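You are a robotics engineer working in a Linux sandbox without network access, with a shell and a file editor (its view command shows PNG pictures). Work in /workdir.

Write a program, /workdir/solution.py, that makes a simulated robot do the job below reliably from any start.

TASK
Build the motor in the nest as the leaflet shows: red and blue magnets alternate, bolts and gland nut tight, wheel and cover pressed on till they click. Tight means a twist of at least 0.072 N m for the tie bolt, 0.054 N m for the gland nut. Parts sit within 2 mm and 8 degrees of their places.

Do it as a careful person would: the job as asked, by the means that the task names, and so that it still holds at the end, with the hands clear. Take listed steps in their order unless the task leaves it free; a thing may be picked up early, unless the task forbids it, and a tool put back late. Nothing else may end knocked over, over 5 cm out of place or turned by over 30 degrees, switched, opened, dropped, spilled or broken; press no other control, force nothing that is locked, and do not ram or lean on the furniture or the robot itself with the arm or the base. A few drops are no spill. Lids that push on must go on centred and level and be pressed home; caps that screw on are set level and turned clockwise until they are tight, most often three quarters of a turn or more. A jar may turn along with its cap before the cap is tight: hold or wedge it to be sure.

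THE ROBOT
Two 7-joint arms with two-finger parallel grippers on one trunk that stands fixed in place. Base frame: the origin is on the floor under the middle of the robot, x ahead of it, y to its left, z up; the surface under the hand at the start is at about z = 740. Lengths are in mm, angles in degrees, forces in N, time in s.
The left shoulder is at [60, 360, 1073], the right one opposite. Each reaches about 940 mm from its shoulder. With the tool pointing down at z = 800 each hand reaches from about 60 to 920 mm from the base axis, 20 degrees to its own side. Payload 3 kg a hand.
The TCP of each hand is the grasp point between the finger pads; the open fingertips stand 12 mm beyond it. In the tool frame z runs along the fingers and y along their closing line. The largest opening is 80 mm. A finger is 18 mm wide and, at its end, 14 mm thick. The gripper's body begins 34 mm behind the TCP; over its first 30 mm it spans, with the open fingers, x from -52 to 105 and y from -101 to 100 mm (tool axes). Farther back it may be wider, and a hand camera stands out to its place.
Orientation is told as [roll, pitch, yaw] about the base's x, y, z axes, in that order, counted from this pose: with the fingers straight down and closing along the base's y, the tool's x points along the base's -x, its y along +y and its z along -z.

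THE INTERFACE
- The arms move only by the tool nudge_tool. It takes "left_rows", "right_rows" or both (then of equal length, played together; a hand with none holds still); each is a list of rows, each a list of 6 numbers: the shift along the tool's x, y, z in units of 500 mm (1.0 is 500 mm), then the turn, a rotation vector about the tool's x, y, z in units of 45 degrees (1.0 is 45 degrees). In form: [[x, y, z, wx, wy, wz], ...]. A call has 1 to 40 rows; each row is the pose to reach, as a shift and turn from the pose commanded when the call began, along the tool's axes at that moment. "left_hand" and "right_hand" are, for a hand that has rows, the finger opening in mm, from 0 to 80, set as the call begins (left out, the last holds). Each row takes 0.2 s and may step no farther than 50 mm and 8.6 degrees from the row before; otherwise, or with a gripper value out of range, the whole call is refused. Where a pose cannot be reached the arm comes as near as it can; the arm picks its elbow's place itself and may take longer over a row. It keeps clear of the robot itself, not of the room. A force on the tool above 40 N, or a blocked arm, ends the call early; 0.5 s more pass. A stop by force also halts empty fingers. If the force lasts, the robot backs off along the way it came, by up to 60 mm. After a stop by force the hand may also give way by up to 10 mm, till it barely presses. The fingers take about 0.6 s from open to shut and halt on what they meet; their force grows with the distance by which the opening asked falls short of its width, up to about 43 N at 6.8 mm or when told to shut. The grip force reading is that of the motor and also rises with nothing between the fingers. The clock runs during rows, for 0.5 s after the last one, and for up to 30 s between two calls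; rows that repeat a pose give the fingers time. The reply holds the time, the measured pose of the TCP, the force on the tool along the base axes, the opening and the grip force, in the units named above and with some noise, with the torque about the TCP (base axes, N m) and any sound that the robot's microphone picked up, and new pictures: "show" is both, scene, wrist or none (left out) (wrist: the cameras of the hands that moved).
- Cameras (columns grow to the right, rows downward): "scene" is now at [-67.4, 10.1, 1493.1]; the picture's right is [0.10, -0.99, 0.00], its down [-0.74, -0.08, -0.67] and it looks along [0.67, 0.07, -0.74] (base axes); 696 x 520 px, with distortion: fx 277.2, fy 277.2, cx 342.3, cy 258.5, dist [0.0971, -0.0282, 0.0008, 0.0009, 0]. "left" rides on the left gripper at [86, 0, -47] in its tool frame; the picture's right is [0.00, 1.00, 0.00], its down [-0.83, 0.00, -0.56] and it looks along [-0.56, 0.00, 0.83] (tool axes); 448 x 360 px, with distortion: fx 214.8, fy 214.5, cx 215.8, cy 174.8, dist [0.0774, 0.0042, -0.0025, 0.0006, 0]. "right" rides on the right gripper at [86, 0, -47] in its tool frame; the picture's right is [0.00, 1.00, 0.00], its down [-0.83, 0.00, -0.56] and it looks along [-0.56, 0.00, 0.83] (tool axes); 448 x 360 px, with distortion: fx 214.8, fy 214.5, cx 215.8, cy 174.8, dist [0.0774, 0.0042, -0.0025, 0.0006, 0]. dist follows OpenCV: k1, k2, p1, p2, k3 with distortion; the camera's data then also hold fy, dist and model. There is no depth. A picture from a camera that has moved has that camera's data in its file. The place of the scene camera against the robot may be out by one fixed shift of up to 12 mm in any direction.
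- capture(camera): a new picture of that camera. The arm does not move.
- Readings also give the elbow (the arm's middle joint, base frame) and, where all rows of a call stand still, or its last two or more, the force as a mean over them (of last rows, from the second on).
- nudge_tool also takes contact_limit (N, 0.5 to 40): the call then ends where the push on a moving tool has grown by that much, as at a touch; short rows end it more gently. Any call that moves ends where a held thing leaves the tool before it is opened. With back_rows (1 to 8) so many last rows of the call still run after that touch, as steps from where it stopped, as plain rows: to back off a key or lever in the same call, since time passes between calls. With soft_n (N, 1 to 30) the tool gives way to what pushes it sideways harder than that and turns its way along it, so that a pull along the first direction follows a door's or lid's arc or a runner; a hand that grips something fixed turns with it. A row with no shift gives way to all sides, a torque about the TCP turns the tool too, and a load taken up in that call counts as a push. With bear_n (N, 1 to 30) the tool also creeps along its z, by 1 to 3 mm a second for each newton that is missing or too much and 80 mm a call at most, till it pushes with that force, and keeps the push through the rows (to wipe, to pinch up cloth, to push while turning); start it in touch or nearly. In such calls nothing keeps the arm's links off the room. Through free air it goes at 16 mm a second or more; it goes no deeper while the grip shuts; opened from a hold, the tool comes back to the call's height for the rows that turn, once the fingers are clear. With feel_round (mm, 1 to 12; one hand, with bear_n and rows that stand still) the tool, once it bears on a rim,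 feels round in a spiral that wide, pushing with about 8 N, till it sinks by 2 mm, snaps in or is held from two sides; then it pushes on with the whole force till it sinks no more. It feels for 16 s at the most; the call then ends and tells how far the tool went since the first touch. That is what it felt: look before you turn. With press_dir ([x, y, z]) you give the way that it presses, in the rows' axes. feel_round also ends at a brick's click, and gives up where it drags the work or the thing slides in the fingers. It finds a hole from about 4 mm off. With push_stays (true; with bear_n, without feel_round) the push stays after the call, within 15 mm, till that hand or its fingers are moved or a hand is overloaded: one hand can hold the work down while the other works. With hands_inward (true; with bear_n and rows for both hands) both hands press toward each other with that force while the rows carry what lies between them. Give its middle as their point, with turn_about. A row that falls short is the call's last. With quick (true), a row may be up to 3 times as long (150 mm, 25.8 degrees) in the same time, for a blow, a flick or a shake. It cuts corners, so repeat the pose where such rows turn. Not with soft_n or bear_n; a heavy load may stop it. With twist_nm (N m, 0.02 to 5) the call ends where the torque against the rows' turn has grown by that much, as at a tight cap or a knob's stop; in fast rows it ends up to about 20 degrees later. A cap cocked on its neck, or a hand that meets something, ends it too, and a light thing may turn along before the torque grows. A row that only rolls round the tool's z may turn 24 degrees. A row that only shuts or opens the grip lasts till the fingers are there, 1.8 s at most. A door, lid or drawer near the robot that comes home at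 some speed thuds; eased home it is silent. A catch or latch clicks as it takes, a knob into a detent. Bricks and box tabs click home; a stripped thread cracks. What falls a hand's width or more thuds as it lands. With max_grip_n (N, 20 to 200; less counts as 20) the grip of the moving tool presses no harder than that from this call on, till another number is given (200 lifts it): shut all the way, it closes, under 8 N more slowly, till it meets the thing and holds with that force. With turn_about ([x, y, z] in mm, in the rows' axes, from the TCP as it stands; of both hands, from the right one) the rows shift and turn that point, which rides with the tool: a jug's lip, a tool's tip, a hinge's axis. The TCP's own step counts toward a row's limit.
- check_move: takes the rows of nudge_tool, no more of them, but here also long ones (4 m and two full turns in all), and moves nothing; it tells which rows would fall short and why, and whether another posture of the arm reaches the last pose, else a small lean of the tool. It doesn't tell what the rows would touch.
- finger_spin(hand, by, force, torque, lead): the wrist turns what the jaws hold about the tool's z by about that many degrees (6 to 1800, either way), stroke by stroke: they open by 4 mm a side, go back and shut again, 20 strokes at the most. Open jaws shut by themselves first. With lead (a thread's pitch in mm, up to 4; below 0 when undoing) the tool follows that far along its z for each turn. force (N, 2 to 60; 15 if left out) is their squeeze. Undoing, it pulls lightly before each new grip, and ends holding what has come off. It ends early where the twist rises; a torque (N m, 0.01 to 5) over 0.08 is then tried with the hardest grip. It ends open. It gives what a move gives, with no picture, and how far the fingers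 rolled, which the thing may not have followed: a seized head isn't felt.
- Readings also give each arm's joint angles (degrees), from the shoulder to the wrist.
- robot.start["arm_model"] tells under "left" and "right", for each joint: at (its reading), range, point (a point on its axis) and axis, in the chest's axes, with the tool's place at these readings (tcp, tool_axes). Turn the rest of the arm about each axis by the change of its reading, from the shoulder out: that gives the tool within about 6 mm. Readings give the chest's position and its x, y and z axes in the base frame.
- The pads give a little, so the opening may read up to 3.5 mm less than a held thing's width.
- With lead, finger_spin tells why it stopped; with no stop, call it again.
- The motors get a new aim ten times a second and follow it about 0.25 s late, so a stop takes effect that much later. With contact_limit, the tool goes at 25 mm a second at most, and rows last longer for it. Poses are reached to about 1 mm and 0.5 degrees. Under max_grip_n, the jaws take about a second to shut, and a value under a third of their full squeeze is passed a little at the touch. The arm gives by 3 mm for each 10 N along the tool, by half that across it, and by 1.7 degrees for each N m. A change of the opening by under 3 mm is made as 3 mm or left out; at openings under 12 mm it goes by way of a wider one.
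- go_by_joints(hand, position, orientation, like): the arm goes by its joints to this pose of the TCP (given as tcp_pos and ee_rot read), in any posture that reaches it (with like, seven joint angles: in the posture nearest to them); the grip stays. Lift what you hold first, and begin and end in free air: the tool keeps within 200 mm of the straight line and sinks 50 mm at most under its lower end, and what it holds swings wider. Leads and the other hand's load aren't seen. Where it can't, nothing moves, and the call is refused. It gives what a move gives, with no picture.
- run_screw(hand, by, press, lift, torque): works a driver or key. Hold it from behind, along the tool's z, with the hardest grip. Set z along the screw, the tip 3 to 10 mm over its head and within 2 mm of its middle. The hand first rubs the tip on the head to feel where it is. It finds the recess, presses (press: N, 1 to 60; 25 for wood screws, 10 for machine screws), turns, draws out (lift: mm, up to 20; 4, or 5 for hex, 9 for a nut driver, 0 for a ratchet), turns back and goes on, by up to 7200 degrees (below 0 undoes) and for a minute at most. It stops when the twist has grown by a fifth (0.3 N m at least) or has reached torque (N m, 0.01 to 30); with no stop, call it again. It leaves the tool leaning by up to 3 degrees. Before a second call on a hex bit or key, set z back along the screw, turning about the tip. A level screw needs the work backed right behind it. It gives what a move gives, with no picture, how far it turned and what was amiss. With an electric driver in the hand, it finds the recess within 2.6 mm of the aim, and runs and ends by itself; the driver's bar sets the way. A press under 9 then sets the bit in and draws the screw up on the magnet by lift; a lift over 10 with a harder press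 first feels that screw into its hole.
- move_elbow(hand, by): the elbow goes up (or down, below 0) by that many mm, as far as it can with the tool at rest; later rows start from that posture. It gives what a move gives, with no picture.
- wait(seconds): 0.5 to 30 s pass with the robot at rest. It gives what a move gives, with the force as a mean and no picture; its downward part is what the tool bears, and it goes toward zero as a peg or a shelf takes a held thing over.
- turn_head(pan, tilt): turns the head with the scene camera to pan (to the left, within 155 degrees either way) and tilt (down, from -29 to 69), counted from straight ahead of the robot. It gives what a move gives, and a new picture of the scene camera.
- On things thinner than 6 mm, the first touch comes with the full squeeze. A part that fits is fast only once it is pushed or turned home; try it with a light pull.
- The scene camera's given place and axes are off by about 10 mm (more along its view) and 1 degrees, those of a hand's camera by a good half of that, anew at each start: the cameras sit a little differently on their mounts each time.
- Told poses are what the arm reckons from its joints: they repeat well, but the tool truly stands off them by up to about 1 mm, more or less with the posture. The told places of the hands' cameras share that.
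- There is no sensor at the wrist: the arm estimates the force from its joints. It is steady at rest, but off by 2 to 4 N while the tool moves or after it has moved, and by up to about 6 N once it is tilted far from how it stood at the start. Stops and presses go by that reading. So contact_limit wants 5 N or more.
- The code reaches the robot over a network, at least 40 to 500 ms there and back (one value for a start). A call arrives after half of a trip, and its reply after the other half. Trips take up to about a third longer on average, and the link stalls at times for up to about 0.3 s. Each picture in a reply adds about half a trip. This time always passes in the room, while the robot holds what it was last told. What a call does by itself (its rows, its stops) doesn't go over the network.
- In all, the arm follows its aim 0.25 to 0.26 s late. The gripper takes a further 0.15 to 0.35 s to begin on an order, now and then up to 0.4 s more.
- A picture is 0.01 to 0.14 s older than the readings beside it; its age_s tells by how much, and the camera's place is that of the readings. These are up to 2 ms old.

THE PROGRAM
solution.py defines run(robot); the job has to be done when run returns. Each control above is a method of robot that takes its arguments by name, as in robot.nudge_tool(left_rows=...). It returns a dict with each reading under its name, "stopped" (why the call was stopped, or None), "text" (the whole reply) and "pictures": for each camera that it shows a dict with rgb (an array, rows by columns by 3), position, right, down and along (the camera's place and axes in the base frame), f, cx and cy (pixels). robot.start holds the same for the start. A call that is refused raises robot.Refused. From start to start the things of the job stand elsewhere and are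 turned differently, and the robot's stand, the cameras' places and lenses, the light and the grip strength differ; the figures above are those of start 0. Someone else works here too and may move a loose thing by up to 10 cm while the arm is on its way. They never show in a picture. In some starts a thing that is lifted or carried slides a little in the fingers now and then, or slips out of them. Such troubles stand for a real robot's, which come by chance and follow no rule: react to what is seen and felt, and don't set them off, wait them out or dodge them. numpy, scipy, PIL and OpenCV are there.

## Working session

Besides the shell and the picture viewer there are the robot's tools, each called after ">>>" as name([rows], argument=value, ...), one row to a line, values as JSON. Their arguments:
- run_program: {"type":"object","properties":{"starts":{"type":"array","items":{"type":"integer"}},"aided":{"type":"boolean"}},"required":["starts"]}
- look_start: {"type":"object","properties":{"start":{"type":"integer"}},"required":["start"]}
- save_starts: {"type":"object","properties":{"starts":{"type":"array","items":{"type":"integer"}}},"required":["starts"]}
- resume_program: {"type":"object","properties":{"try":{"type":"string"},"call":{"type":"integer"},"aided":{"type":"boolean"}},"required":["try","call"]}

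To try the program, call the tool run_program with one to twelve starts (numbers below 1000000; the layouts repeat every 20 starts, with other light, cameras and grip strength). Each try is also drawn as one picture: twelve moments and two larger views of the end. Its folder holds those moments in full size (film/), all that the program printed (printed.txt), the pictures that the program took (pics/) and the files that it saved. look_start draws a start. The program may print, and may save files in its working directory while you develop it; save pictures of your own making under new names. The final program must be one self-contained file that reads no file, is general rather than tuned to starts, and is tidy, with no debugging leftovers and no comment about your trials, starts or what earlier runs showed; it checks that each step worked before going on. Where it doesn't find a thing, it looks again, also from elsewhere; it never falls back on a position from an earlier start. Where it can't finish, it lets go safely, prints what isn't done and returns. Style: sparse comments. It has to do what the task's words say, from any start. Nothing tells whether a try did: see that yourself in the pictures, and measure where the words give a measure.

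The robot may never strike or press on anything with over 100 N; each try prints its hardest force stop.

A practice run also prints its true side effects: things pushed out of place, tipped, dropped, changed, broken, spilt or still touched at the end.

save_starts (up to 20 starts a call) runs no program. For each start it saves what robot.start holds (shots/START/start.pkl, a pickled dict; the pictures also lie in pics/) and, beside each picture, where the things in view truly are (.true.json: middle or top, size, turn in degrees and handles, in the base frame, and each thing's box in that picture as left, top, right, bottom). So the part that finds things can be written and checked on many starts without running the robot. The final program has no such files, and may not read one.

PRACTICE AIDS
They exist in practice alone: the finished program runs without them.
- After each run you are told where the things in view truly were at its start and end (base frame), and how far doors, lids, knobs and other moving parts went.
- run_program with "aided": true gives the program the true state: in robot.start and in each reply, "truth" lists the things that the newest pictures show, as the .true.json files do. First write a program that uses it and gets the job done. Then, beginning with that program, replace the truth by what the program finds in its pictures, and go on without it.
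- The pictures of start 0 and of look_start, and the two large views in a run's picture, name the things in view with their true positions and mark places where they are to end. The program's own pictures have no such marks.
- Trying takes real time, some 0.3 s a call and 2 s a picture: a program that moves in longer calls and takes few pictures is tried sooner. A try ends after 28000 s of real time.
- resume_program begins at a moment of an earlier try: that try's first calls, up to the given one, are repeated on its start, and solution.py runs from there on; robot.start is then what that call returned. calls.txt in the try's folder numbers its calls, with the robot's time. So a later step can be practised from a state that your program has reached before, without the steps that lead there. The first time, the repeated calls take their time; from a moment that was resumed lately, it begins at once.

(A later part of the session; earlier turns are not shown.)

```bash
cd /workdir/dev; cat v5_sight.py
```

```text
# ---------------------------------------------------------------- seeing

LEVELS = (2, 4.5, 7, 10, 14, *range(18, 160, 4))


def attitudes(part, cloud, upright):
    """The turns in which to try the part on a cloud."""
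    period = part.plug[1] if part.plug else part.period
    level = [pose(yaw=a) for a in range(0, period or 1, 10)]
    if upright:
        return level
    offsets = cloud - cloud.mean(0)
    x, y, z = np.linalg.eigh(offsets.T @ offsets)[1][:, -1]
    along, slope = np.degrees(np.arctan2(y, x)), np.degrees(np.arccos(np.clip(z, -1, 1)))
    axes = [(along + a, 88.2 if part.shape is BOLT else 90) for a in range(0, 180 if part.flips else 360, 12)]
    axes += [(along, slope), (along + 180, 180 - slope)]
    axes += [(a, tilt) for a in range(0, 360, 30) for tilt in ((25, 55) if part.flips else (25, 55, 125, 155))]
    turns = [pose(yaw=a, pitch=tilt) @ pose(yaw=spin) for a, tilt in axes
             for spin in range(0, period or 1, 90 if tilt == 90 or period > 90 else 30)]
    return turns + level + ([] if part.flips else [R @ pose(roll=180) for R in level])


class Sight(Bench):
    def find_nest(self):
        """A first place for the nest, from the pale fixtures on the green mat in the scene camera's picture."""
        g = lattice(450, 6.0)
        tops = np.max([np.where(s.outline.outside(g) < -3, s.z1, 0) for shape in FIXTURES for s in shape.slabs], 0)
        gap = np.min([s.outline.outside(g) for shape in FIXTURES for s in shape.slabs], 0)
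        pale, green = (g + tops[:, None] * UP)[tops > 0][::4], g[(gap > 8) & (gap < 30) & (g[:, 0] < 60)][::8]
        shifts = lattice(260, 5.0) + (640, 50, TABLE)
        for pan, tilt in ((0, 48), (12, 42), (-12, 54)):
            view = View(self.robot.turn_head(pan=pan, tilt=tilt)["pictures"]["scene"])
            red = view.tint[..., 0] - np.median(sample(view.tint[..., 0], view.project(shifts[None, ::7])))
            red, found = np.clip(red / 0.25, 0, 1), []
            for yaw in range(-12, 13, 3):
                on, off = (sample(red, view.project(shifts[:, None] + apply(pose(yaw=yaw), p))).mean(1) for p in (pale, green))
                found.append(((on - off).max(), *shifts[(on - off).argmax()], yaw))
            score, *place = max(found)
            if score > 0.45:
                return pose(*place)
        raise Trouble("the nest is not in sight")

    def find_leaflet(self, views):
        """Its foot is where none of the views shows the mat."""
        step, g = 4.0, lattice(520, 4.0)
        bare = np.zeros(len(g), bool)
        for view in views:
            uv = view.project(apply(self.nest, g))
            mat = np.median(view.tint[view.tint[..., 0] < np.percentile(view.tint[..., 0], 25)], 0)
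            bare |= (np.linalg.norm(sample(view.tint, uv) - mat, axis=-1) < 0.12) & view.within(uv)
        bare = bare.reshape(261, 261).T.astype(np.float32)
        inside, outside = (box(200 + d, 210 + d, 200).rim(12)[0] for d in (-4, 4))
        shifts, found = lattice(200, step)[:, :2] + (220, 0), []
        for yaw in range(-30, 31, 2):
            a, b = (sample(bare, (shifts[:, None] + p[p[:, 0] < 120] @ pose(yaw=yaw)[:2, :2].T) / step + 130).mean(1)
                    for p in (outside, inside))
            found.append(((a - b).max(), *shifts[(a - b).argmax()], 0, yaw))
        score, *place = max(found)
        if score > 0.4:
            self.leaflet = self.nest @ pose(*place)

    def on_bench(self, points):
        x, y, _ = np.moveaxis(apply(inv(self.nest), points), -1, 0)
        return (x > -335) & (x < 400) & (np.abs(y) < 628)

    def strangers(self, view):
        """For each pixel: 1 where something unknown shows, -1 on the bare mat or a bare fixture, 0 where it is not told."""
        fixtures = [(shape, self.nest) for shape in FIXTURES]
        known = view.outline(self.things()[len(FIXTURES):] + view.blockers + self.props(), 2)
        known |= view.outline([(NEST_PLATE, self.nest)], 2) & ~view.outline([(Shape(NEST.slabs[1]), self.nest)], -2)
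        near, within = view.outline(fixtures, 3), view.outline(fixtures, -2) & ~known
        uv = np.mgrid[:view.size[1]:4, :view.size[0]:4][::-1].transpose(1, 2, 0) + 1.5
        known |= ~np.kron(self.on_bench(view.on_level(uv, TABLE)).reshape(uv.shape[:2]), np.ones((4, 4), bool))
        bare = ~known & ~near
        mat = np.median(view.tint[bare], 0) if bare.sum() > 3000 else np.array([-0.25, -0.2])
        pale = np.median(view.tint[within], 0) - mat if within.sum() > 300 else np.array([0.3, -0.07])
        off = view.tint - mat
        off -= (near * np.clip(off @ pale / (pale @ pale), 0, 1.1))[..., None] * pale
        return np.where(known, 0, np.where(np.linalg.norm(off, axis=2) > 0.135, 1, -1)).astype(np.int8)

    def lumps(self, views, centre, span, step, heights):
        """Clouds of points, largest first, at which the views agree that something unknown stands."""
        points = lattice(span, step, heights) + (*centre[:2], TABLE)
        masks = [cv2.dilate(self.strangers(view).astype(np.float32), np.ones((2, 2))) for view in views]

        def votes(q):
            return np.array([sample(mask, uv) * view.within(uv) for mask, view, uv in
                             ((m, v, v.project(q)) for m, v in zip(masks, views))])

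        kept = np.concatenate([(votes(q) > 0.4).sum(0) >= 2 for q in np.array_split(points, 20)]) & self.on_bench(points)
        things = self.things() + self.props()
        for shape, T in things:
            kept[kept] = shape.distance(apply(inv(T), points[kept])) > 1
        q = points[kept]
        vote = votes(q)
        for row, view in zip(vote, views):
            row[row != 0] *= unhidden(q[row != 0], view.camera[:3, 3], things)
        kept[kept] = (vote > 0.4).sum(0) >= 2 + 3 * (vote < -0.6).sum(0)
        side = int(np.sqrt(len(points) / len(heights)))
        labels, count = ndimage.label(kept.reshape(side, side, -1), np.ones((3, 3, 3)))
        clouds = [points[kept][labels.ravel()[kept] == i + 1] for i in range(count)]
        return sorted(clouds, key=len, reverse=True)

    def overview(self, arm, height=300):
        """Pictures of this arm's half of the bench."""
        self.send_home(self.other(arm))
        views = []
        for x, y, turn in ((-200, 130, 0), (-200, 400, 0), (60, 420, 0), (80, 130, 0), (-30, 330, -90), (-30, 250, 90)):
            T = pose(*apply(self.nest, (x, arm.sign * y, height)), turn * arm.sign) @ DOWN
            views.append(self.look(arm, arm.drawn_in(T, 12), 80))
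        return views

    def calibrate(self, arm):
        """Finds how the hand's camera sits, and the nest as this arm sees it; returns an overview."""
        self.send_home(self.other(arm))
        views = []
        for turn, height, ahead, tip in ((0, 230, -60, 0), (0, 160, -15, 0), (95, 160, -15, 0), (-80, 160, -15, 0),
                                         (-80, 175, -15, 20), (-80, 175, -15, -18), (-170, 160, -15, 0), (-170, 215, 20, 0)):
            centre = pose(*self.nest[:2, 3], TABLE + 40, arm.bearing(self.nest) + arm.sign * turn)
            views.append(self.look(arm, arm.drawn_in(centre @ pose(pitch=tip) @ pose(ahead, 0, height - 40) @ DOWN), 80))
            if len(views) == 1 and arm is self.arms[0]:
                self.nest = scan(views, NEST, [self.nest], lattice(66, 2.0), blur=1.6)[0][1]
        marks = np.array([(0, 0, 40), (40, 40, 40), (-40, 40, 40), (0, -40, 40)])
        seen = [view.project(apply(scan([view], NEST, [self.nest], lattice(26, 2.0), blur=1.6)[0][1], marks)) for view in views]
        sigma = np.array([6, 6, 6, 0.8, 0.8, 0.8, 20, 20, 0.7, 3])

        def place(x, view):
            return inv(view.told @ twist(x[:6])) @ self.nest @ pose(*x[6:])

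        def misfit(x):
            return np.concatenate([(v.pixels(apply(place(x, v), marks)) - uv).ravel() / 2 for v, uv in zip(views, seen)]
                                  + [x / sigma])

        first = least_squares(misfit, np.zeros(10), loss="cauchy").x
        first = refine(views, NEST, place, np.zeros(10), sigma / 4, (), (7, 5, 4, 3, 2), first, 0.15).x
        overview = self.overview(arm)
        fit = refine(views + overview, NEST, place, np.zeros(10), sigma / 4, (), (3, 2, 1.5, 1.5), first, 0.15)
        if fit.score < 0.4:
            raise Trouble(f"the {arm.side} camera could not be checked against the nest")
        arm.fix, found = twist(fit.x[:6]), self.nest @ pose(*fit.x[6:])
        if arm is self.arms[0]:
            self.nest = shifted(found, z=TABLE - found[2, 3])
        change = self.nest[:3, 3] - found[:3, 3]
        arm.shift, arm.bias = arm.shift + change, arm.bias - change
        for view in overview:
            view.correct(arm.fix, change)
        return overview

    def look_round(self, point, height, count, *without):
        """Views of the point from up to four sides, by the arm that is best placed."""
        arm = min(self.arms, key=lambda a: np.linalg.norm(a.shoulder - point) + 0.15 * np.linalg.norm(a.tool[:3, 3] - point))
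        self.send_home(self.other(arm))
        facing = arm.bearing(pose(*point))
        return [self.look(arm, self.viewpoint(arm, point, facing + arm.sign * turn, height, 22, *without), 80)
                for turn in ((0, -90, -170, 85) if count < 4 else (85, 0, -90, -170))[:count]]

    def recognise(self, part, views, cloud, upright):
        """The pose at the cloud in which the part matches the views best."""
        centre, others = cloud.mean(0), self.around(cloud.mean(0), part)
        masks = [self.strangers(view) for view in views]
        blobs = [view.outline([(Shape(Slab(hull(cloud), cloud[:, 2].min(), cloud[:, 2].max())), np.eye(4))], 3) & (mask > 0)
                 for view, mask in zip(views, masks)]

        def worth(score, T):
            skin = apply(T, part.shape.skin(4))
            buried = np.any([skin[:, 2] < TABLE - 3] + [shape.distance(apply(inv(T), skin)) < -2 for shape, T in others], 0)
            shown = np.concatenate([view.outline([(part.shape, T)], 2)[blob] for view, blob in zip(views, blobs)])
            return score * (1 if upright else min(1, 0.2 + shown.sum() / max(1, len(shown)))) - buried.mean()

        def tumbled(T):
            fit = settle(views, part.shape, T, (2, 2, 2, 8, 8, 8), others, windows=(5, 4, 3, 2, 1.5, 1.5))
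            fit.score -= 0.06
            return fit

        poses = np.array([pose(*centre) @ R @ pose(*-part.shape.core) for R in attitudes(part, cloud, upright)])
        poses[:, 2, 3] += TABLE - spread(poses, part.shape.points)[..., 2].min(1)
        ups = self.rise(spread(poses, part.shape.skin(6)), -2, 0, part)
        poses = [*poses, *(shifted(T, z=up) for T, up in zip(poses, ups) if up > 1.5)]
        found = scan(views, part.shape, poses, lattice(24 if upright else 10, 1.5), others)
        found = [T for _, T in sorted(found[:200], key=lambda pair: -worth(*pair))]
        resting = [T for T in found if abs(wrap(tilt_of(T), 90)) < 2][:2 if upright else 6]
        fits = [settle(views, part.shape, T, (2, 2, 0.2, 0.6, 0.6, 5), others) for T in resting]
        if not upright:
            fits += [tumbled(T) for T in found[:6]]
            best = max(fits, key=lambda fit: worth(fit.score, fit.pose)).pose
            for T in (best, best @ part.flip):
                spins = [T @ pose(yaw=a) for a in range(0, part.plug[1] if part.plug else part.period or 1, 10)]
                fits.append(tumbled(scan(views, part.shape, spins, lattice(2, 1, range(-2, 3)), others)[0][1]))
        most = max(1, *(fit.count for fit in fits))
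        for fit in fits:
            fit.score = worth(min(fit.score, 0.3 + (fit.score - 0.3) * fit.count / most), fit.pose)
        best = max(fits, key=lambda fit: fit.score)
        told = np.concatenate([mask[view.outline([(part.shape, best.pose)])] for view, mask in zip(views, masks)])
        best.score *= min(1, 3 * (told > 0).sum() / max(30, (told != 0).sum()))
        return best

    def examine(self, cloud):
        """Views from close by of a thing that may lie anyhow, and its cloud as they show it."""
        for _ in range(2):
            centre = cloud.mean(0)
            views = self.look_round(centre, 150, 3)
            cloud = max(self.lumps(views, centre, 90, 2.5, LEVELS) or [cloud],
                        key=lambda near: np.exp(-np.linalg.norm(near - centre, axis=1) / 15).sum())
            if np.linalg.norm(cloud.mean(0) - centre) < 25:
                break
        return views, cloud

    def identify(self, parts, clouds, views, upright):
        """Looks at one cloud after another till each of the parts has turned up; returns those that have not."""
        fits, best = [], []
        for cloud in clouds:
            try:
                close, cloud = (self.look_round(np.r_[cloud.mean(0)[:2], TABLE + 15], 200, 2), cloud) if upright else self.examine(cloud)
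            except Trouble:
                continue
            fits.append([(self.recognise(part, close, cloud, upright), close) for part in parts])
            scores = np.array([[fit.score for fit, _ in row] for row in fits])
            best = [(parts[j], *fits[i][j]) for i, j in zip(*linear_sum_assignment(scores, True))
                    if scores[i, j] > (0.36 if upright else 0.28)]
            if len(best) == len(parts) and min(fit.score for _, fit, _ in best) > 0.5:
                break
        for part, fit, _ in best:
            part.pose, part.lost = fit.pose, False
        for part, _, close in best:
            if part.plug:
                part.oriented = upright
                part.oriented = self.orient(part, close + views)
        return [part for part in parts if part.pose is None or part.lost]

    def orient(self, part, views):
        """Turns the part's pose to where its white connector shows; false if the views do not tell. A board that shows none
        lies upside down."""
        middle, period = part.plug
        spot = np.array([(0, y, z) for y in (-4, 0, 4) for z in (-2, 2)]) + middle
        others = [(Shape(part.shape.slabs[0]), part.pose), *self.around(part.middle, part)]
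        flips = [np.eye(4)] if part.oriented else [np.eye(4), part.flip]

        def shine(T):
            rgb = np.vstack([view.colours(apply(T, spot), others, view.image) for view in views])
            return max(1.0, np.median(2 * rgb[:, 0] - rgb[:, 1])) if len(rgb) > 3 else 0.0

        faces = sorted((max((part.pose @ pose(yaw=turn) @ F for F in flips), key=shine) for turn in range(0, 360, period)), key=shine)
        least, *_, second, first = map(shine, faces)
        sure = first > (1.25 * second + 4 if least else 1.8 * second + 10)
        if sure:
            part.pose = faces[-1]
        elif least and part.shape is BOARD and not part.oriented:
            part.pose = faces[-1] @ part.flip
        return sure

    def redness(self, views, points):
        """Well over 0 where these points look red, well under 0 where they look blue."""
        tints = np.vstack([view.colours(points, (), view.tint) for view in views])
        return float(np.median(tints @ (1, -1))) if len(tints) else 0.0

    def in_slot(self, magnet, views):
        """Whether the magnet's end shows in its colour, flush with the rotor."""
        rotor = self.parts["rotor"].pose
        grey = apply(rotor, [(*c, 77.3) for d in (8, 9, 10) for c in corners(d)])
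        end = apply(self.goal(magnet), [(x, 0, 30.3) for x in range(-3, 4)])
        views = [view for view in views if unhidden(end[3:4], view.camera[:3, 3], [(Shape(*ROTOR.slabs[-2:]), rotor)])[0]]
        return bool(views) and (self.redness(views, end) - self.redness(views, grey) - 0.05) * magnet.colour > 0.25

    def follow(self, part, views, others, span=21):
        """Corrects the pose of a part in the motor, which may have been pushed a little, or turned within the span."""
        turns = [part.pose @ pose(yaw=a) for a in (range(-span, span + 1, 3) if part.shape is ROTOR else (0,))]
        found = scan(views, part.shape, turns, lattice(1, 0.5), others)
        T = max(found, key=lambda f: f[0] - 0.001 * abs(yaw_of(inv(part.pose) @ f[1])))[1]
        fit = settle(views, part.shape, T, (0.4, 0.4, 0.3, 0.5, 0.5, 2), others, windows=(3, 2, 1.5, 1.5))
        if fit.score > 0.3 and fit.count > 60:
            part.pose = shifted(fit.pose, z=part.pose[2, 3] - fit.pose[2, 3])

    def survey(self):
        self.stand_back()
        self.nest = self.find_nest()
        views = [view for arm in self.arms for view in self.calibrate(arm)]
        self.find_leaflet(views)
        for part in self.parts.values():
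            part.pose = None if part.home is None else self.nest @ part.home
        missing = [part for part in self.parts.values() if part.pose is None]
        for height in (None, 340, 270):
            views = [view for arm in self.arms for view in self.overview(arm, height)] if height else views
            clouds = self.lumps(views, self.nest[:3, 3], 640, 4, (3, 9, 16, 26, 40, 56, 72))[:len(missing) + 5]
            clouds[:len(missing)] = sorted(clouds[:len(missing)], key=lambda cloud: cloud[0, 1])
            missing = self.identify(missing, clouds, views, height != 270)
            if not missing:
                return
        raise Trouble(f"the {missing[0].name} was not found")

    def find(self, part):
        """Looks for a lost part: round where it was last, then all over the bench."""
        last = part.pose
        middle = apply(last, part.shape.middle)
        try:
            views = self.look_round(np.r_[middle[:2], TABLE + 20], 210, 4, part)
            for place in (part.seat, part.home):
                part.pose = last if place is None else self.goal(part) if place is part.seat else self.nest @ place
                slotted = part.shape is MAGNET and place is part.seat
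                if place is not None and np.linalg.norm((part.middle - middle)[:2]) < 70 and (
                        self.in_slot(part, views) if slotted else self.confirm(part, views, 3, 0.5)):
                    part.lost = False
                    return
            for span, step, height in ((150, 2.5, 0), (640, 4, 300), (640, 4, 260)):
                part.pose = None
                if height:
                    views = [view for arm in self.arms for view in self.overview(arm, height)]
                clouds = self.lumps(views, self.nest[:3, 3] if height else middle, span, step,
                                    LEVELS[:5] + LEVELS[5:21:2] if height else LEVELS)
                if not self.identify([part], clouds[:5], views, False):
                    return
        finally:
            part.pose = last if part.lost else part.pose
        raise Trouble(f"the {part.name} was not found")

    def face(self, part):
        """The point of the part to aim the camera at."""
        points = apply(part.pose, part.shape.points)
        return np.r_[part.middle[:2], max(part.middle[2], points[:, 2].max() - 20)]

    def confirm(self, part, views, span, least=0.3, keep=False):
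        """Corrects the part's pose from the views; false if they do not show it within the span. With keep, the pose
        stays, and a part that other things hide passes."""
        others = self.around(part.middle, part)
        cornered = part.period and part.shape.radius > 20 or 45 < tilt_of(part.pose) < 135
        turns = np.arange(-(span // 3), span // 3 + 1) * span / 2.5 if cornered and span > 3 else (0,)
        foot = part.middle if tilt_of(part.pose) > 45 else part.pose[:3, 3]
        T = scan(views, part.shape, [about(foot, a * UP) @ part.pose for a in turns], lattice(span, 1.0), others)[0][1]
        fit = settle(views, part.shape, T, (1.5, 1.5, 0.5, 0.6, 0.6, 3), others, windows=(3, 2, 1.5, 1.5))
        if fit.score > least and not keep:
            part.pose = fit.pose
        return fit.score > least or keep and fit.count < 30

    def check_grasp(self, arm, view, doubt=False):
        """Corrects the grasp for what the part has moved in the fingers; false if the view does not show it there."""
        shape, others = arm.part.shape, self.around(arm.load[:3, 3])

        def fitted(grasp, sigma):
            fit = refine([view], shape, lambda x, _: inv(view.camera) @ view.tool @ twist(x) @ inv(grasp), np.zeros(6), sigma,
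                         others, (3, 2, 1.5, 1.5), slack=0.15)
            fit.pose = grasp @ inv(twist(fit.x))
            return fit

        tight, pads = (0.25, 0.3, 1.0, 0.7, 1.2, 0.5), lattice(8, 4)[:, [0, 2, 1]] + (0, 0, 3.5)
        fits = [fitted(arm.grasp, tight)]
        if doubt or fits[0].score < 0.4:
            for pitches, aside, most, sigma in ((range(-45, 46, 3), 12, 6, (1, 0.3, 1, 0.7, 2, 0.5)), ((0,), 0, 1, tight)):
                turns = [view.tool @ pose(pitch=a) @ inv(arm.taken) for a in pitches]
                slides = np.array([(x, 0, z) for x in range(-aside, aside + 1) for z in range(-5, 32)]) @ view.tool[:3, :3].T
                grasps = [inv(T) @ view.tool for _, T in scan([view], shape, turns, slides, others)[:most]]
                fits += [fitted(G, sigma) for G in grasps if shape.distance(apply(G, pads)).min() < 0.5]

        def worth(fit):
            moved = np.abs(untwist(inv(arm.taken) @ fit.pose))
            tipped = min(0.012 * moved[4], 0.08 + 0.002 * moved[4]) * (1 + (fit.score < 0.55))
            price = 0.06 * (fit is not fits[0]) + 0.02 * min(5, moved[0]) + tipped
            return fit.score * min(1, fit.count / max(1, fits[0].count)) ** 0.5 - price

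        best = max(fits, key=worth)
        old, new = (apply(inv(G), shape.points) for G in (arm.grasp, best.pose))
        moved = (np.linalg.norm(new - old, axis=1) > 1 + 0.008 * np.linalg.norm(old, axis=1)).any()
        if worth(best) > 0.25 and (moved or doubt):
            arm.grasp = best.pose
        self.verdict = best, fits[1:]
        return worth(best) > 0.25
```

```bash
cd /workdir/dev; cat v2_parts.py; cat h_log.py x1.py x2.py x7.py; cat lg.py; cat dv.py
```

```text
# ---------------------------------------------------------------- the kit (mm; z = 0 is a thing's underside)

BOLT_HOLES = corners(23.5)
SLOTS = [(11.8, 0.0), (0.0, 11.8), (-11.8, 0.0), (0.0, -11.8)]

NEST = Shape(Slab(box(61, 61), 0, 6, "t"),
             Slab(box(42.5, 42.5, cut=6), 6, 40, "ts", [(Disc(19.5), 36.2, 41), Disc(5.3)]),
             *(Slab(box(*((4.6, 6.5, s * 35, t * 20.7) if k else (6.5, 4.6, t * 20.7, s * 35))), 40, 45)
               for k in (0, 1) for s in (-1, 1) for t in (-1, 1)),
             marks=[(Disc(19.5), 40), (Disc(5.3), 36.2)], step=2.0)
FLANGE = Shape(Slab(box(30, 30, cut=3), 3, 10, "ts", [(Disc(13.2), 6, 11), Disc(7)]),
               Slab(Disc(24.7), 10, 13.5, "", [Disc(13.6)]), Slab(Disc(19), 0, 3, "", [Disc(7)]),
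               marks=[(Disc(14.2), 13.5), (Disc(7.1), 6), (Disc(24), 13.7), *((Disc(2.2, *c), 10) for c in BOLT_HOLES)],
               under=[(box(30, 30, cut=3), 3), (Disc(19), 0), (Disc(7), 0), *((Disc(2.2, *c), 3) for c in BOLT_HOLES)])
SHIELD = Shape(Slab(box(30, 30, cut=3), 0, 12.3, "ts", [Disc(6)]),
               Slab(Disc(23.9), 12.3, 16.2, "th", [Disc(21.6)]),
               *(Slab(Disc(2.6, *c), 12.3, 17) for c in corners(11.3)),
               *(Slab(Disc(1.3, *c), 17, 23.5) for c in corners(11.3)),
               marks=[(Disc(6), 12.5), *((Disc(2.55, *c), 12.3) for c in BOLT_HOLES)],
               under=[(Disc(13.2), 0), *((Disc(2.55, *c), 0) for c in BOLT_HOLES), (box(30, 30, cut=3), 0)])
ROTOR = Shape(Slab(Disc(3.5), 0, 1.4), Slab(Disc(4.8), 1.4, 40, "sb"), Slab(Disc(6.5), 40, 45), Slab(Disc(16.4), 45, 76.5, "tsb"),
              Slab(Disc(4.8), 76.5, 107, "ts"), Slab(Disc(2.9), 107, 114.6, "ts"), step=1.0,
              marks=[(box(6.2, 2.2, x, y) if y else box(2.2, 6.2, x, y), 76.7) for x, y in SLOTS])
STATOR = Shape(Slab(box(29.7, 29.7, cut=17), 0, 52, "tsbh", [Disc(24.8)]), Slab(Disc(24.8), 4, 44, "", [Disc(17.5)]),
               Slab(box(2, 8, -32), 30, 42), under=[(Disc(24.8), 0)], step=1.6)
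BEARING = Shape(Slab(Disc(12.9), 0.3, 7.9, "tb", [Disc(5)]), marks=[(Disc(10.7), 7.9), (Disc(7.1), 7.9), (Disc(4.95), 7.9)])
RING = Shape(Slab(Disc(16), 0.3, 3, "tb"), Slab(Disc(8), 3, 7.8, "th", [Disc(4.9)]), under=[(Disc(4.9), 0.3)])
WASHER = Shape(Slab(Disc(12), 0, 1.4, "t", [Disc(5.3)]))
MAGNET = Shape(Slab(box(6, 2), 1.2, 28.4, "tsb"), Slab(box(5.2, 1.2), 0, 29.6, "tb"), step=0.7)
BOLT = Shape(Slab(Disc(2.15), 0.6, 66, "s"), Slab(Disc(4.4), 66, 70, "tsb"), step=0.7)
BOLT_HOLE = Shape(Slab(Disc(4), 62, 63, "h", [Disc(2.55)]), step=0.7)
BOARD = Shape(Slab(Disc(20.3), 0, 1.6, "t", [Disc(6.5)]), Slab(box(2.8, 6.2, -16), 1.6, 7.6, "t"),
              marks=[(Disc(3.1, *c), 1.6) for c in corners(11.3)],
              under=[(Disc(20.3), 0), (Disc(6.5), 0), *((Disc(3.1, *c), 0) for c in corners(11.3))])
WHEEL = Shape(Slab(Disc(12), 0, 9, "tsb"), Slab(Disc(6.5), 9, 10, "h", [Disc(3)]), step=1.0)
COVER = Shape(Slab(Disc(26.6), 0, 21.3, "tsb"), Slab(Disc(25), 21.3, 23), Slab(Disc(7.5), 23, 32, "th", [Disc(4.8)]),
              under=[(Disc(24.3), 0)], step=1.6)
NUT = Shape(Slab(Disc(11.8), 0, 11, "sb"), Slab(Disc(11), 11, 15, "th", [Disc(3.8)]), under=[(Disc(7.7), 0)], step=1.0)
DRIVER = Shape(Slab(Disc(3), 0, 85), Slab(Disc(13), 85, 118), Slab(box(6, 3.3, -24.7), 102, 108, "t"),
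               Slab(rounded(20.8, 6), 118, 217, "tsb"), Slab(box(17, 17), 113, 221), step=1.6,
               marks=[(box(5, 1), 221), (box(1, 5), 221)])

# Fixtures in the nest's frame.
TRAY = Shape(Slab(box(22, 110, 80, 298), 0, 8, "t"),
             *(Slab(Disc(r, 80, y), 8, z) for y in (211, 269, 327, 385) for r, z in ((8, 16.8), (4.4, 24))), step=4)
MAGNET_RACK = Shape(Slab(box(16, 72, -50, -170), 0, 16, "t"), step=4)
BOLT_RACK = Shape(Slab(box(14, 72, 105, -145), 0, 46, "t"), step=4)
TOOL_STAND = Shape(Slab(box(35, 95, 100, -350), 0, 70, "t"), step=4)
ROTOR_STAND = Shape(Slab(box(26, 26, 75, 125, cut=5), 0, 44, "th", [Disc(5.3, 75, 125)]), step=2)
BOARD_STAND = Shape(Slab(Disc(21, -35, -310), 0, 6), Slab(Disc(9, -35, -310), 6, 16.8))
FIXTURES = [NEST, TRAY, MAGNET_RACK, BOLT_RACK, TOOL_STAND, ROTOR_STAND, BOARD_STAND]
NEST_PLATE = Shape(NEST.slabs[0])
PROPS = Shape(Slab(Disc(4, 100, -395), 0, 100), Slab(Disc(17, 100, -395), 90, 198), Slab(box(100, 130, 395, 450), 0, 110), step=50)
WALLS = Shape(Slab(box(900, 50, 0, 705), 0, 900), Slab(box(50, 900, 525, 0), 0, 900), step=50)
LEAFLET = Shape(*(Slab(box(85 - 6.25 * k, 107, 82 + 6.25 * k, y), 0, 19.2 * (k + 1)) for k in range(13) for y in (-107, 107)),
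                step=50)


class Hold:
    """Where the jaws can pinch a part: the width there, a point on its axis, how far the TCP stays short of that point,
    the turns of the jaws that suit (None: any) and how far they may sit off the middle. With placing, the part can go
    into the motor from this hold; with ends, the jaws close along its axis, out from it by that much."""

    def __init__(self, width, z, short=0.0, jaws=None, aside=0.0, placing=False, girth=0.0, ends=False, out=0.0):
        self.width, self.short, self.jaws, self.aside, self.placing, self.out = width, short, jaws, aside, placing, out
        self.girth, self.ends, self.frame = max(girth, width), ends, pose(z=z, roll=90 * ends)


class Part:
    """seat and home are poses in the nest's frame; the part looks the same after each period of turn (0: round) and,
    with flips, upside down. Over its seat it meets the motor at the height entry and may be let go below the height
    loose. It is aimed at the part named onto. plug: the middle of its white connector, and its period without that.
    press: the opening with which the fingertips can press it down."""

    def __init__(self, name, shape, seat, entry, loose, holds, period=0, flips=False, home=None, onto=None, plug=None,
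                 press=None):
        self.name, self.shape, self.seat, self.entry, self.loose, self.holds = name, shape, seat, entry, loose, holds
        self.period, self.flips, self.home, self.onto, self.plug, self.press = period, flips, home, onto, plug, press
        body = max(shape.slabs, key=lambda slab: slab.outline.r ** 2 * (slab.z1 - slab.z0))
        self.flip, self.slender = pose(z=body.z0 + body.z1, roll=180), shape.height > 2 * holds[0].width
        self.pose, self.lost, self.oriented, self.fitted, self.fast, self.colour = None, False, True, False, False, 0

    @property
    def middle(self):
        return apply(self.pose, self.shape.middle)


def kit():
    square, eight, wide, flat = (0, 90, 180, 270), range(0, 360, 45), (90, 270), (0, 180)

    def top(*numbers):
        return Hold(*numbers, placing=True)

    def ends(length):
        return Hold(length, length / 2, 8, flat, ends=True)

    def bearing(name, z, entry, loose, short, y, onto):
        return Part(name, BEARING, pose(z=z), entry, loose, [top(25.6, 5.5, short)], 0, True, pose(80, y, 17), onto,
                    press=13 if onto else 0)

    parts = [
        Part("flange", FLANGE, pose(z=37), 6, 4.5, [top(60, 7, 7, square, 20)], 90),
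        bearing("front bearing", 44, 7, 6.2, 9, 211, None),
        Part("rotor", ROTOR, pose(z=12), 40, 5,
             [top(9.6, 94), Hold(32.8, 56), Hold(9.6, 28), Hold(31.5, 60.7, 8, flat, ends=True, out=12)], 90),
        *(Part(f"magnet {i + 1}", MAGNET, None, 30, 18,
               [top(12, 27, 0, wide), Hold(12, 1, 0, wide), Hold(4, 1, 0, flat), ends(29.6)],
               180, True, pose(-50, -116 - 36 * i, 4), "rotor") for i in range(4)),
        Part("balance ring", RING, pose(z=88.5), 38.5, 15, [top(32, 2, 5.5), top(16, 6, 9.8)], home=pose(80, 327, 17),
             onto="rotor", press=13),
        Part("stator", STATOR, pose(z=47.5), 80, 3, [top(59.4, 49, 2, eight), Hold(59.4, 8, 6, eight)], 360,
             plug=((-32, 0, 39), 45)),
        bearing("rear bearing", 97, 30, 12, 6, 269, "rotor"),
        Part("washer", WASHER, pose(z=105), 22, 10, [top(24, 1.2, 6)], 0, True, pose(80, 385, 17), "rotor", press=13),
        Part("shield", SHIELD, pose(z=97.5), 30, 3, [top(60, 9, 6, square, 20)], 90),
        *(Part(f"bolt {i + 1}", BOLT, pose(*c, 47), 63, 24,
               [Hold(4.4, 55.5, placing=True, girth=8.8), Hold(4.4, 34), Hold(4.4, 12), ends(69.6)],
               home=pose(105, -91 - 36 * i, 4), onto="shield") for i, c in enumerate(BOLT_HOLES)),
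        Part("driver", DRIVER, pose(100, -306, 5), 65, 2, [top(42, 199, 0, square), Hold(42, 135, 0, square)], 360,
             home=pose(100, -306, 5)),
        Part("hall board", BOARD, pose(z=114.5), 12.5, 5, [top(40.6, 1.2, 7.5)], 360, home=pose(-35, -310, 17), onto="shield",
             plug=((-16, 0, 5), 90)),
        Part("wheel", WHEEL, pose(z=119), 8, 4.5, [top(24, 6.5, 7.7)], flips=True, onto="rotor", press=0),
        Part("cover", COVER, pose(z=110), 20, 3.2, [top(53.2, 17, 2)], onto="shield", press=0),
        Part("gland nut", NUT, pose(z=137), 6, 4.6, [top(23.6, 10, 4)], onto="cover"),
    ]
    return {p.name: p for p in parts}
def rel(job, T): return fmt(inv(job.nest) @ T)
def nm(job, part, T=None): return tt(job, part.name, apply(part.pose if T is None else T, part.shape.middle))
@after(Sight, 'calibrate')
def _(job, f, arm): print('calibrated', arm.side, untwist(arm.fix), 'bias', arm.bias, fmt(job.nest))
@after(Sight, 'survey')
def _(job, r):
    for p in job.parts.values():
        if p.home is None: print('   found', p.name, rel(job, p.pose), [t['centre'] - job.nest[:3, 3].round() for k, t in job.robot.truth.items() if k.endswith(tn(p.name))][:1])
@after(Sight, 'confirm')
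def _(job, ok, part, views, span, least=0, keep=False): print(f'   confirm v{views[-1].n}', ok, round(LAST[0].score, 2), LAST[0].x, rel(job, LAST[0].pose), nm(job, part, LAST[0].pose))
@after(Sight, 'check_grasp')
def _(job, ok, arm, view, doubt=0): f, slid = job.verdict; print(f'   in hand v{view.n}', round(f.score, 2), 'SLID' if f in slid else round(max([0] + [s.score for s in slid]), 2), f.x, 'load', rel(job, arm.load), nm(job, arm.part, arm.load))
@after(Sight, 'recognise')
def _(job, f, part, views, cloud, upright):
    if not upright: print(f'   recognise v{views[0].n}', len(cloud), round(f.score, 2), rel(job, f.pose), nm(job, part, f.pose))
@after(Sight, 'find')
def _(job, r, part): print('   FOUND', part.name, rel(job, part.pose), nm(job, part))
@after(Sight, 'redness')
def _(job, r, *a): print('   redness', round(r, 2))
@after(Hands, 'close_on')
def _(job, r, part, at, plan): arm = plan.arm; print('   gripped', arm.side, fmt(arm.grasp), 'lean', round(lean(arm.tool)), 'cost', round(plan.cost), 'gap', arm.gap, 'j', arm.joints.round())
@after(Planner, 'stroke')
def _(job, r, part, arm, grasp, known, tight=False): print('   STROKE', part.name, rel(job, part.pose), r and (round(lean(r[0])), r[1]), len(known), tight)
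@after(Hands, 'set_aside')
def _(job, r, arm): print('   ASIDE', rel(job, arm.load))
@after(Hands, 'hand_over')
def _(job, r, arm): print('   HANDED', r and rel(job, job.other(arm).load))
@after(Hands, 'sight_held')
def _(job, T, arm, views): print(f'   held v{views[0].n}', round(LAST[0].score, 2), untwist(inv(arm.load) @ T), 'leans', lean(arm.tool).round(), lean(job.other(arm).tool).round(), rel(job, T), nm(job, arm.part, T))
@after(Job, 'lower')
def _(job, h, arm, T, entry=0): print(f'   lowered to {h:.1f}', rel(job, arm.load), 'force', arm.force)
@after(Job, 'sink')
def _(job, ok, arm, T): print('   sunk' if ok else '   MISSED', (arm.tool - T)[:3, 3].round(1))
@after(Job, 'press')
def _(job, h, arm, part, force): print(f'   pressed {h:.1f}')
@after(Job, 'inspect')
def _(job, ok, arm, part):
    if part.shape is MAGNET: return print(f'   inspect v{job.robot.n}', ok, nm(job, part), '| base', rel(job, job.parts['rotor'].pose))
    s, a = job.verdict[:2]
    print(f'   inspect v{job.robot.n}', ok, round(s.score, 2), s.x, '| rival', round(a.score, 2), rel(job, a.pose), nm(job, part), '| base', part.onto and rel(job, job.parts[part.onto].pose))
_persist = Job.persist
def persist(job, step, *a, **k):
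    print('==', step.__name__, getattr(a[0], 'name', '') if a else '', f't={job.robot.t:.0f}'); job.robot.limit = job.robot.t + 650
    r = _persist(job, step, *a, **k)
    if r and a: a[0].fitted = True
    job.done = getattr(job, 'done', 0) + bool(r and a); job.verdict = None
    snapshot(job, 'ok' if r else 'FAILED'); return r
Job.persist = persist
def setup(robot):
    robot=Spy(robot,N0); job=JOB[0]=Job(robot)
    if STATE: restore(job,STATE)
    return job
def main(job, last=99):
    steps = job.steps()[getattr(job,'done',0):last]
    if STATE or job.persist(job.survey, tries=2):
        while steps and job.persist(*steps[0][:2]): steps.pop(0)
    if job.nest is not None: job.persist(job.withdraw, tries=3)
    say("not done: " + steps[0][1].name if steps else "the motor is built", f"t={job.robot.t:.0f}")
def run(robot):
  try: main(setup(robot))
  except Exception as e: traceback.print_exc(file=_LOG); say('ERR',repr(e))
DROP=set(); FLIP=set(); RNG=[None]
_travel=Bench.travel
def travel(job, arm, T, gap=None, **o):
    if arm.part and arm.part.name in DROP and apart(arm.target,T)>60:
        DROP.discard(arm.part.name); arm.lift_elbow()
        rows=job.route(arm,T,arm.gap); k=min(int(RNG[0].integers(6,10) if arm.part.shape in (BOLT,DRIVER) else RNG[0].integers(3,8)),len(rows)-3)
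        arm.play(rows[:k]); part,arm.part=arm.part,None
        arm.play(rows[k:k+2],gap=arm.hold.girth+12)
        part.pose,part.lost=arm.load,True
        raise Trouble(f'DROPPED {part.name} row {k} of {len(rows)} at {rel(job,part.pose)}')
    return _travel(job,arm,T,gap,**o)
Bench.travel=travel
def flipped_takeovers(job, arm, part):
    G, holds, _, _ = grasps(part, False)
    return [(G[i], holds[i], 0.0) for i in np.flatnonzero((G[:,2,2] > 0.999) & (holds == part.holds[-1 if part.shape is STATOR else 0]))]
_insert=Job.insert
def insert(job, arm):
    part=arm.part
    if part.name in FLIP:
        FLIP.discard(part.name); print('TURNING OVER',part.name)
        job.takeovers=lambda *a: flipped_takeovers(job,*a); job.placements=lambda *a: ([0.0],None)
        try: ok=job.hand_over(arm)
        finally: del job.takeovers, job.placements
        if ok:
            job.set_aside(job.other(arm)); part.lost=True
            raise Trouble(f'DROPPED {part.name} row 0 turned over')
    return _insert(job,arm)
Job.insert=insert
ODDS=dict(flange=0,bearing=.1,rotor=.45,magnet=.12,ring=.1,stator=0,washer=.5,shield=0,bolt=.3,driver=.35,board=.55,wheel=.25,cover=.1,nut=.25)
TURNS=dict(shield=.15,board=.25)
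def run(robot):
  try:
    job=setup(robot); RNG[0]=np.random.default_rng(int(robot.start['pictures']['scene']['rgb'].astype(int).sum()))
    DROP.update(k for k in job.parts if RNG[0].random()<ODDS[tn(k)]); FLIP.update(k for k in job.parts if RNG[0].random()<TURNS.get(tn(k),0))
    say('drops:',', '.join(k for k in job.parts if k in DROP),'| flips:',', '.join(k for k in job.parts if k in FLIP))
    job.persist(job.survey,tries=2); failed=[]
    for step,part,_ in job.steps():
        if part.name in failed or step.__name__ in ('tighten','put_away') and 'driver' in failed: continue
        try: ok=job.persist(step,part,tries=5)
        except RuntimeError: ok=False; print('TIME LIMIT')
        except Exception as e: ok=False; traceback.print_exc(file=_LOG); say('ERR',repr(e))
        if not ok:
            part=job.parts['driver'] if step.__name__=='tighten' else part
            failed.append(part.name); say('FAILED',part.name,f't={job.robot.t:.0f}')
            if part.name in ('flange','rotor','stator','shield','cover'): break
            job.persist(job.withdraw,tries=2)
            if part.lost: part.pose=None
    job.persist(job.withdraw,tries=2); say('end',failed,f't={job.robot.t:.0f}')
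  except Exception as e: traceback.print_exc(file=_LOG); say('ERR',repr(e))
import sys,re
out=[];cur=[]
for l in open(sys.argv[1]):
    if l.startswith('## state'): continue
    if l.startswith('=='): out.append(cur);cur=[]
    cur.append(l.rstrip())
out.append(cur)
for c in out[1:]:
    t='\n'.join(c)
    if re.search(sys.argv[2],t):
        for l in c:
            if re.search(r'sealed bearing \[0. 0.\] \[44',l): continue
            l=re.sub(r'stopped in row \d+ \((left|right) hand\): ','',l).replace('; the commanded pose is now the measured one','').replace('nudge_tool','').replace('tool went since the first touch','went')
            l=re.sub(r' +',' ',l); l=re.sub(r'force \[[^]]*\]','',l)
            print(l[:150])
import pickle,os,glob,time
from PIL import Image, ImageDraw
HERE='/workdir/dev'
for f in sorted(f for f in os.listdir(HERE) if f[0]=='v' and f[1].isdigit() and f.endswith('.py')):
    exec(compile(open(os.path.join(HERE,f)).read(),f,'exec'))
np.set_printoptions(precision=2,suppress=True,linewidth=170)
def fmt(T): return f"({T[0,3]:.1f},{T[1,3]:.1f},{T[2,3]:.1f} y{yaw_of(T if T[2,2]>-.5 else T@DOWN):.1f} t{tilt_of(T):.1f})"
def rdir(run): return glob.glob(f'/workdir/runs/{run}*')[0]
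def load(run,n):
    d=pickle.load(open(f'{rdir(run)}/view_{n:04d}.pkl','rb'))
    rgb=d['rgb'] if 'rgb' in d else cv2.imdecode(d['png'],1)
    t=d['told']
    v=View(dict(rgb=rgb,f=d['f'][0],fy=d['f'][1],cx=d['c'][0],cy=d['c'][1],dist=d['dist'],right=t[:3,0],down=t[:3,1],along=t[:3,2],position=t[:3,3]))
    v.camera=d['camera']; v.tool=d['tool']; v.blockers=[(fingers(round(d['gap']),1.0),v.tool)]; v.d=d; v.n=n
    return v
def numbers(run): return sorted(int(f[-8:-4]) for f in glob.glob(f'{rdir(run)}/view_*.pkl'))
class Fake:
    Refused=Exception
    def __init__(s,n=16): s.start=pickle.load(open(f'/workdir/shots/{n}/start.pkl','rb'))
def job_at(v,layout=16):
    job=Job(Fake(layout)); job.nest=v.d['nest']
    for k,T in v.d['poses'].items(): job.parts[k].pose=T
    return job
def overlay(view,items,others=(),scale=4,half=None,lab='',gain=1.2,size=None,dots=True):
    pts=[visible_edges(view,sh,inv(view.camera)@T,others)[3] for sh,T in items]
    uv=np.vstack(pts+[view.project(apply(items[0][1],items[0][0].middle)[None])]); c=(uv.min(0)+uv.max(0))/2
    if half is None: half=int((uv.max(0)-uv.min(0)).max()/2+10)
    if size: scale=size/(2*half)
    u0,v0=np.round(c-half).astype(int)
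    im=Image.fromarray(np.clip(view.image*gain,0,255).astype('uint8')).crop((u0,v0,u0+2*half,v0+2*half)).resize((int(2*half*scale),)*2,Image.BICUBIC)
    d=ImageDraw.Draw(im)
    for p,col in zip(pts if dots else [],[(255,0,255),(0,255,255),(255,255,0),(255,0,0)]*3):
        for u,v in (p-(u0,v0)+.5)*scale: d.rectangle([u-.5,v-.5,u+.5,v+.5],fill=col)
    im=im.rotate(180); ImageDraw.Draw(im).text((3,3),lab,fill=(255,255,0)); return im
def whole(v,lab='',gain=1.1,scale=1):
    im=Image.fromarray(np.clip(v.image*gain,0,255).astype('uint8')).rotate(180); im=im.resize((int(im.size[0]*scale),int(im.size[1]*scale))); ImageDraw.Draw(im).text((3,3),lab or str(getattr(v,'n','')),fill=(255,255,0)); return im
def grid(ims,cols,out='/tmp/a.png'):
    w=max(i.size[0] for i in ims);h=max(i.size[1] for i in ims); W=Image.new('RGB',(w*min(cols,len(ims)),h*((len(ims)+cols-1)//cols)))
    for i,m in enumerate(ims): W.paste(m,((i%cols)*w,i//cols*h))
    W.save(out)
def dims(views,shape,T,others=(),window=2):
    A={}
    for v in views:
        Q=inv(v.camera)@T; P,N,ids,uv,n=visible_edges(v,shape,Q,others)
        r,w=nearest_edges(v,uv,n,window)
        a=((v.pixels(apply(Q,P+.01*N))-uv)*n).sum(1)/.01; b=((v.pixels(apply(Q,P+[0,0,.01]))-uv)*n).sum(1)/.01
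        for i in set(ids):
            k=ids==i; A.setdefault(i,[]).append(np.c_[a[k],b[k],r[k],w[k],np.hypot(P[k,0],P[k,1]),P[k,2]])
    for i in sorted(A):
        M=np.vstack(A[i]); s=np.zeros(2)
        for _ in range(8):
            w=M[:,3]/(1+((M[:,2]-M[:,:2]@s)/.6)**2)**2; s=np.linalg.solve(M[:,:2].T@(M[:,:2]*w[:,None])+np.eye(2)*.5,M[:,:2].T@(w*M[:,2]))
        print(f'   curve {i} r~{M[:,4].mean():.1f} z~{M[:,5].mean():.1f} n={len(M)} dr={s[0]:+.2f} dz={s[1]:+.2f} w={M[:,3].mean():.2f} fit={w.mean():.2f}')
LOOSE=('flange','stator','shield','rotor','wheel','cover','gland nut')
LAY=pickle.load(open(HERE+'/layouts.pkl','rb')); NESTS=pickle.load(open(HERE+'/nests.pkl','rb'))
def true_pose(layout,name):
    x,y,z,a=LAY[layout][name.split()[-1]]; return pose(x,y,z,a+(90 if name=='stator' else 0))
def survey_runs(): return [os.path.basename(d) for d in sorted(glob.glob('/workdir/runs/02[45]_*'))]
def survey_data(run):
    L=open(rdir(run)+'/log.txt').read().splitlines()
    close=[(np.array([float(x) for x in l[l.index('[')+1:l.index(']')].split()]),[int(x) for x in l[l.index(']')+1:].split()]) for l in L if l.startswith('close')]
    ns=numbers(run); return ns[8:14]+ns[22:28],close
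def layout_job(lay):
    job=Job(Fake(lay)); job.nest=pose(*NESTS[lay]); job.leaflet=job.nest@pickle.load(open(HERE+'/leaflets.pkl','rb'))[lay]
    for k,p in job.parts.items(): p.pose=job.nest@p.home if p.home is not None else true_pose(lay,k)
    for i,s in zip((1,2,3,4),(1,3,0,2)): job.parts[f'magnet {i}'].seat=pose(*SLOTS[s],59,90*(s+1))
    return job
def state_job(run,n):
    d=pickle.load(open(f'{rdir(run)}/state_{n}.pkl','rb')); job=Job(Fake(int(run.split('start')[1])%20))
    for k, v in d['parts'].items(): job.parts[k].__dict__.update(v)
    job.__dict__.update(d['job'])
    for a, s in zip(job.arms, d['arms']):
        a.__dict__.update(s)
        if a.part: a.part = job.parts[a.part]
        if isinstance(a.hold, dict): a.hold = next(h for h in (a.part.holds if a.part else [Hold(1,1)]) if not a.part or h.__dict__==a.hold or h is a.part.holds[-1])
    return job
```

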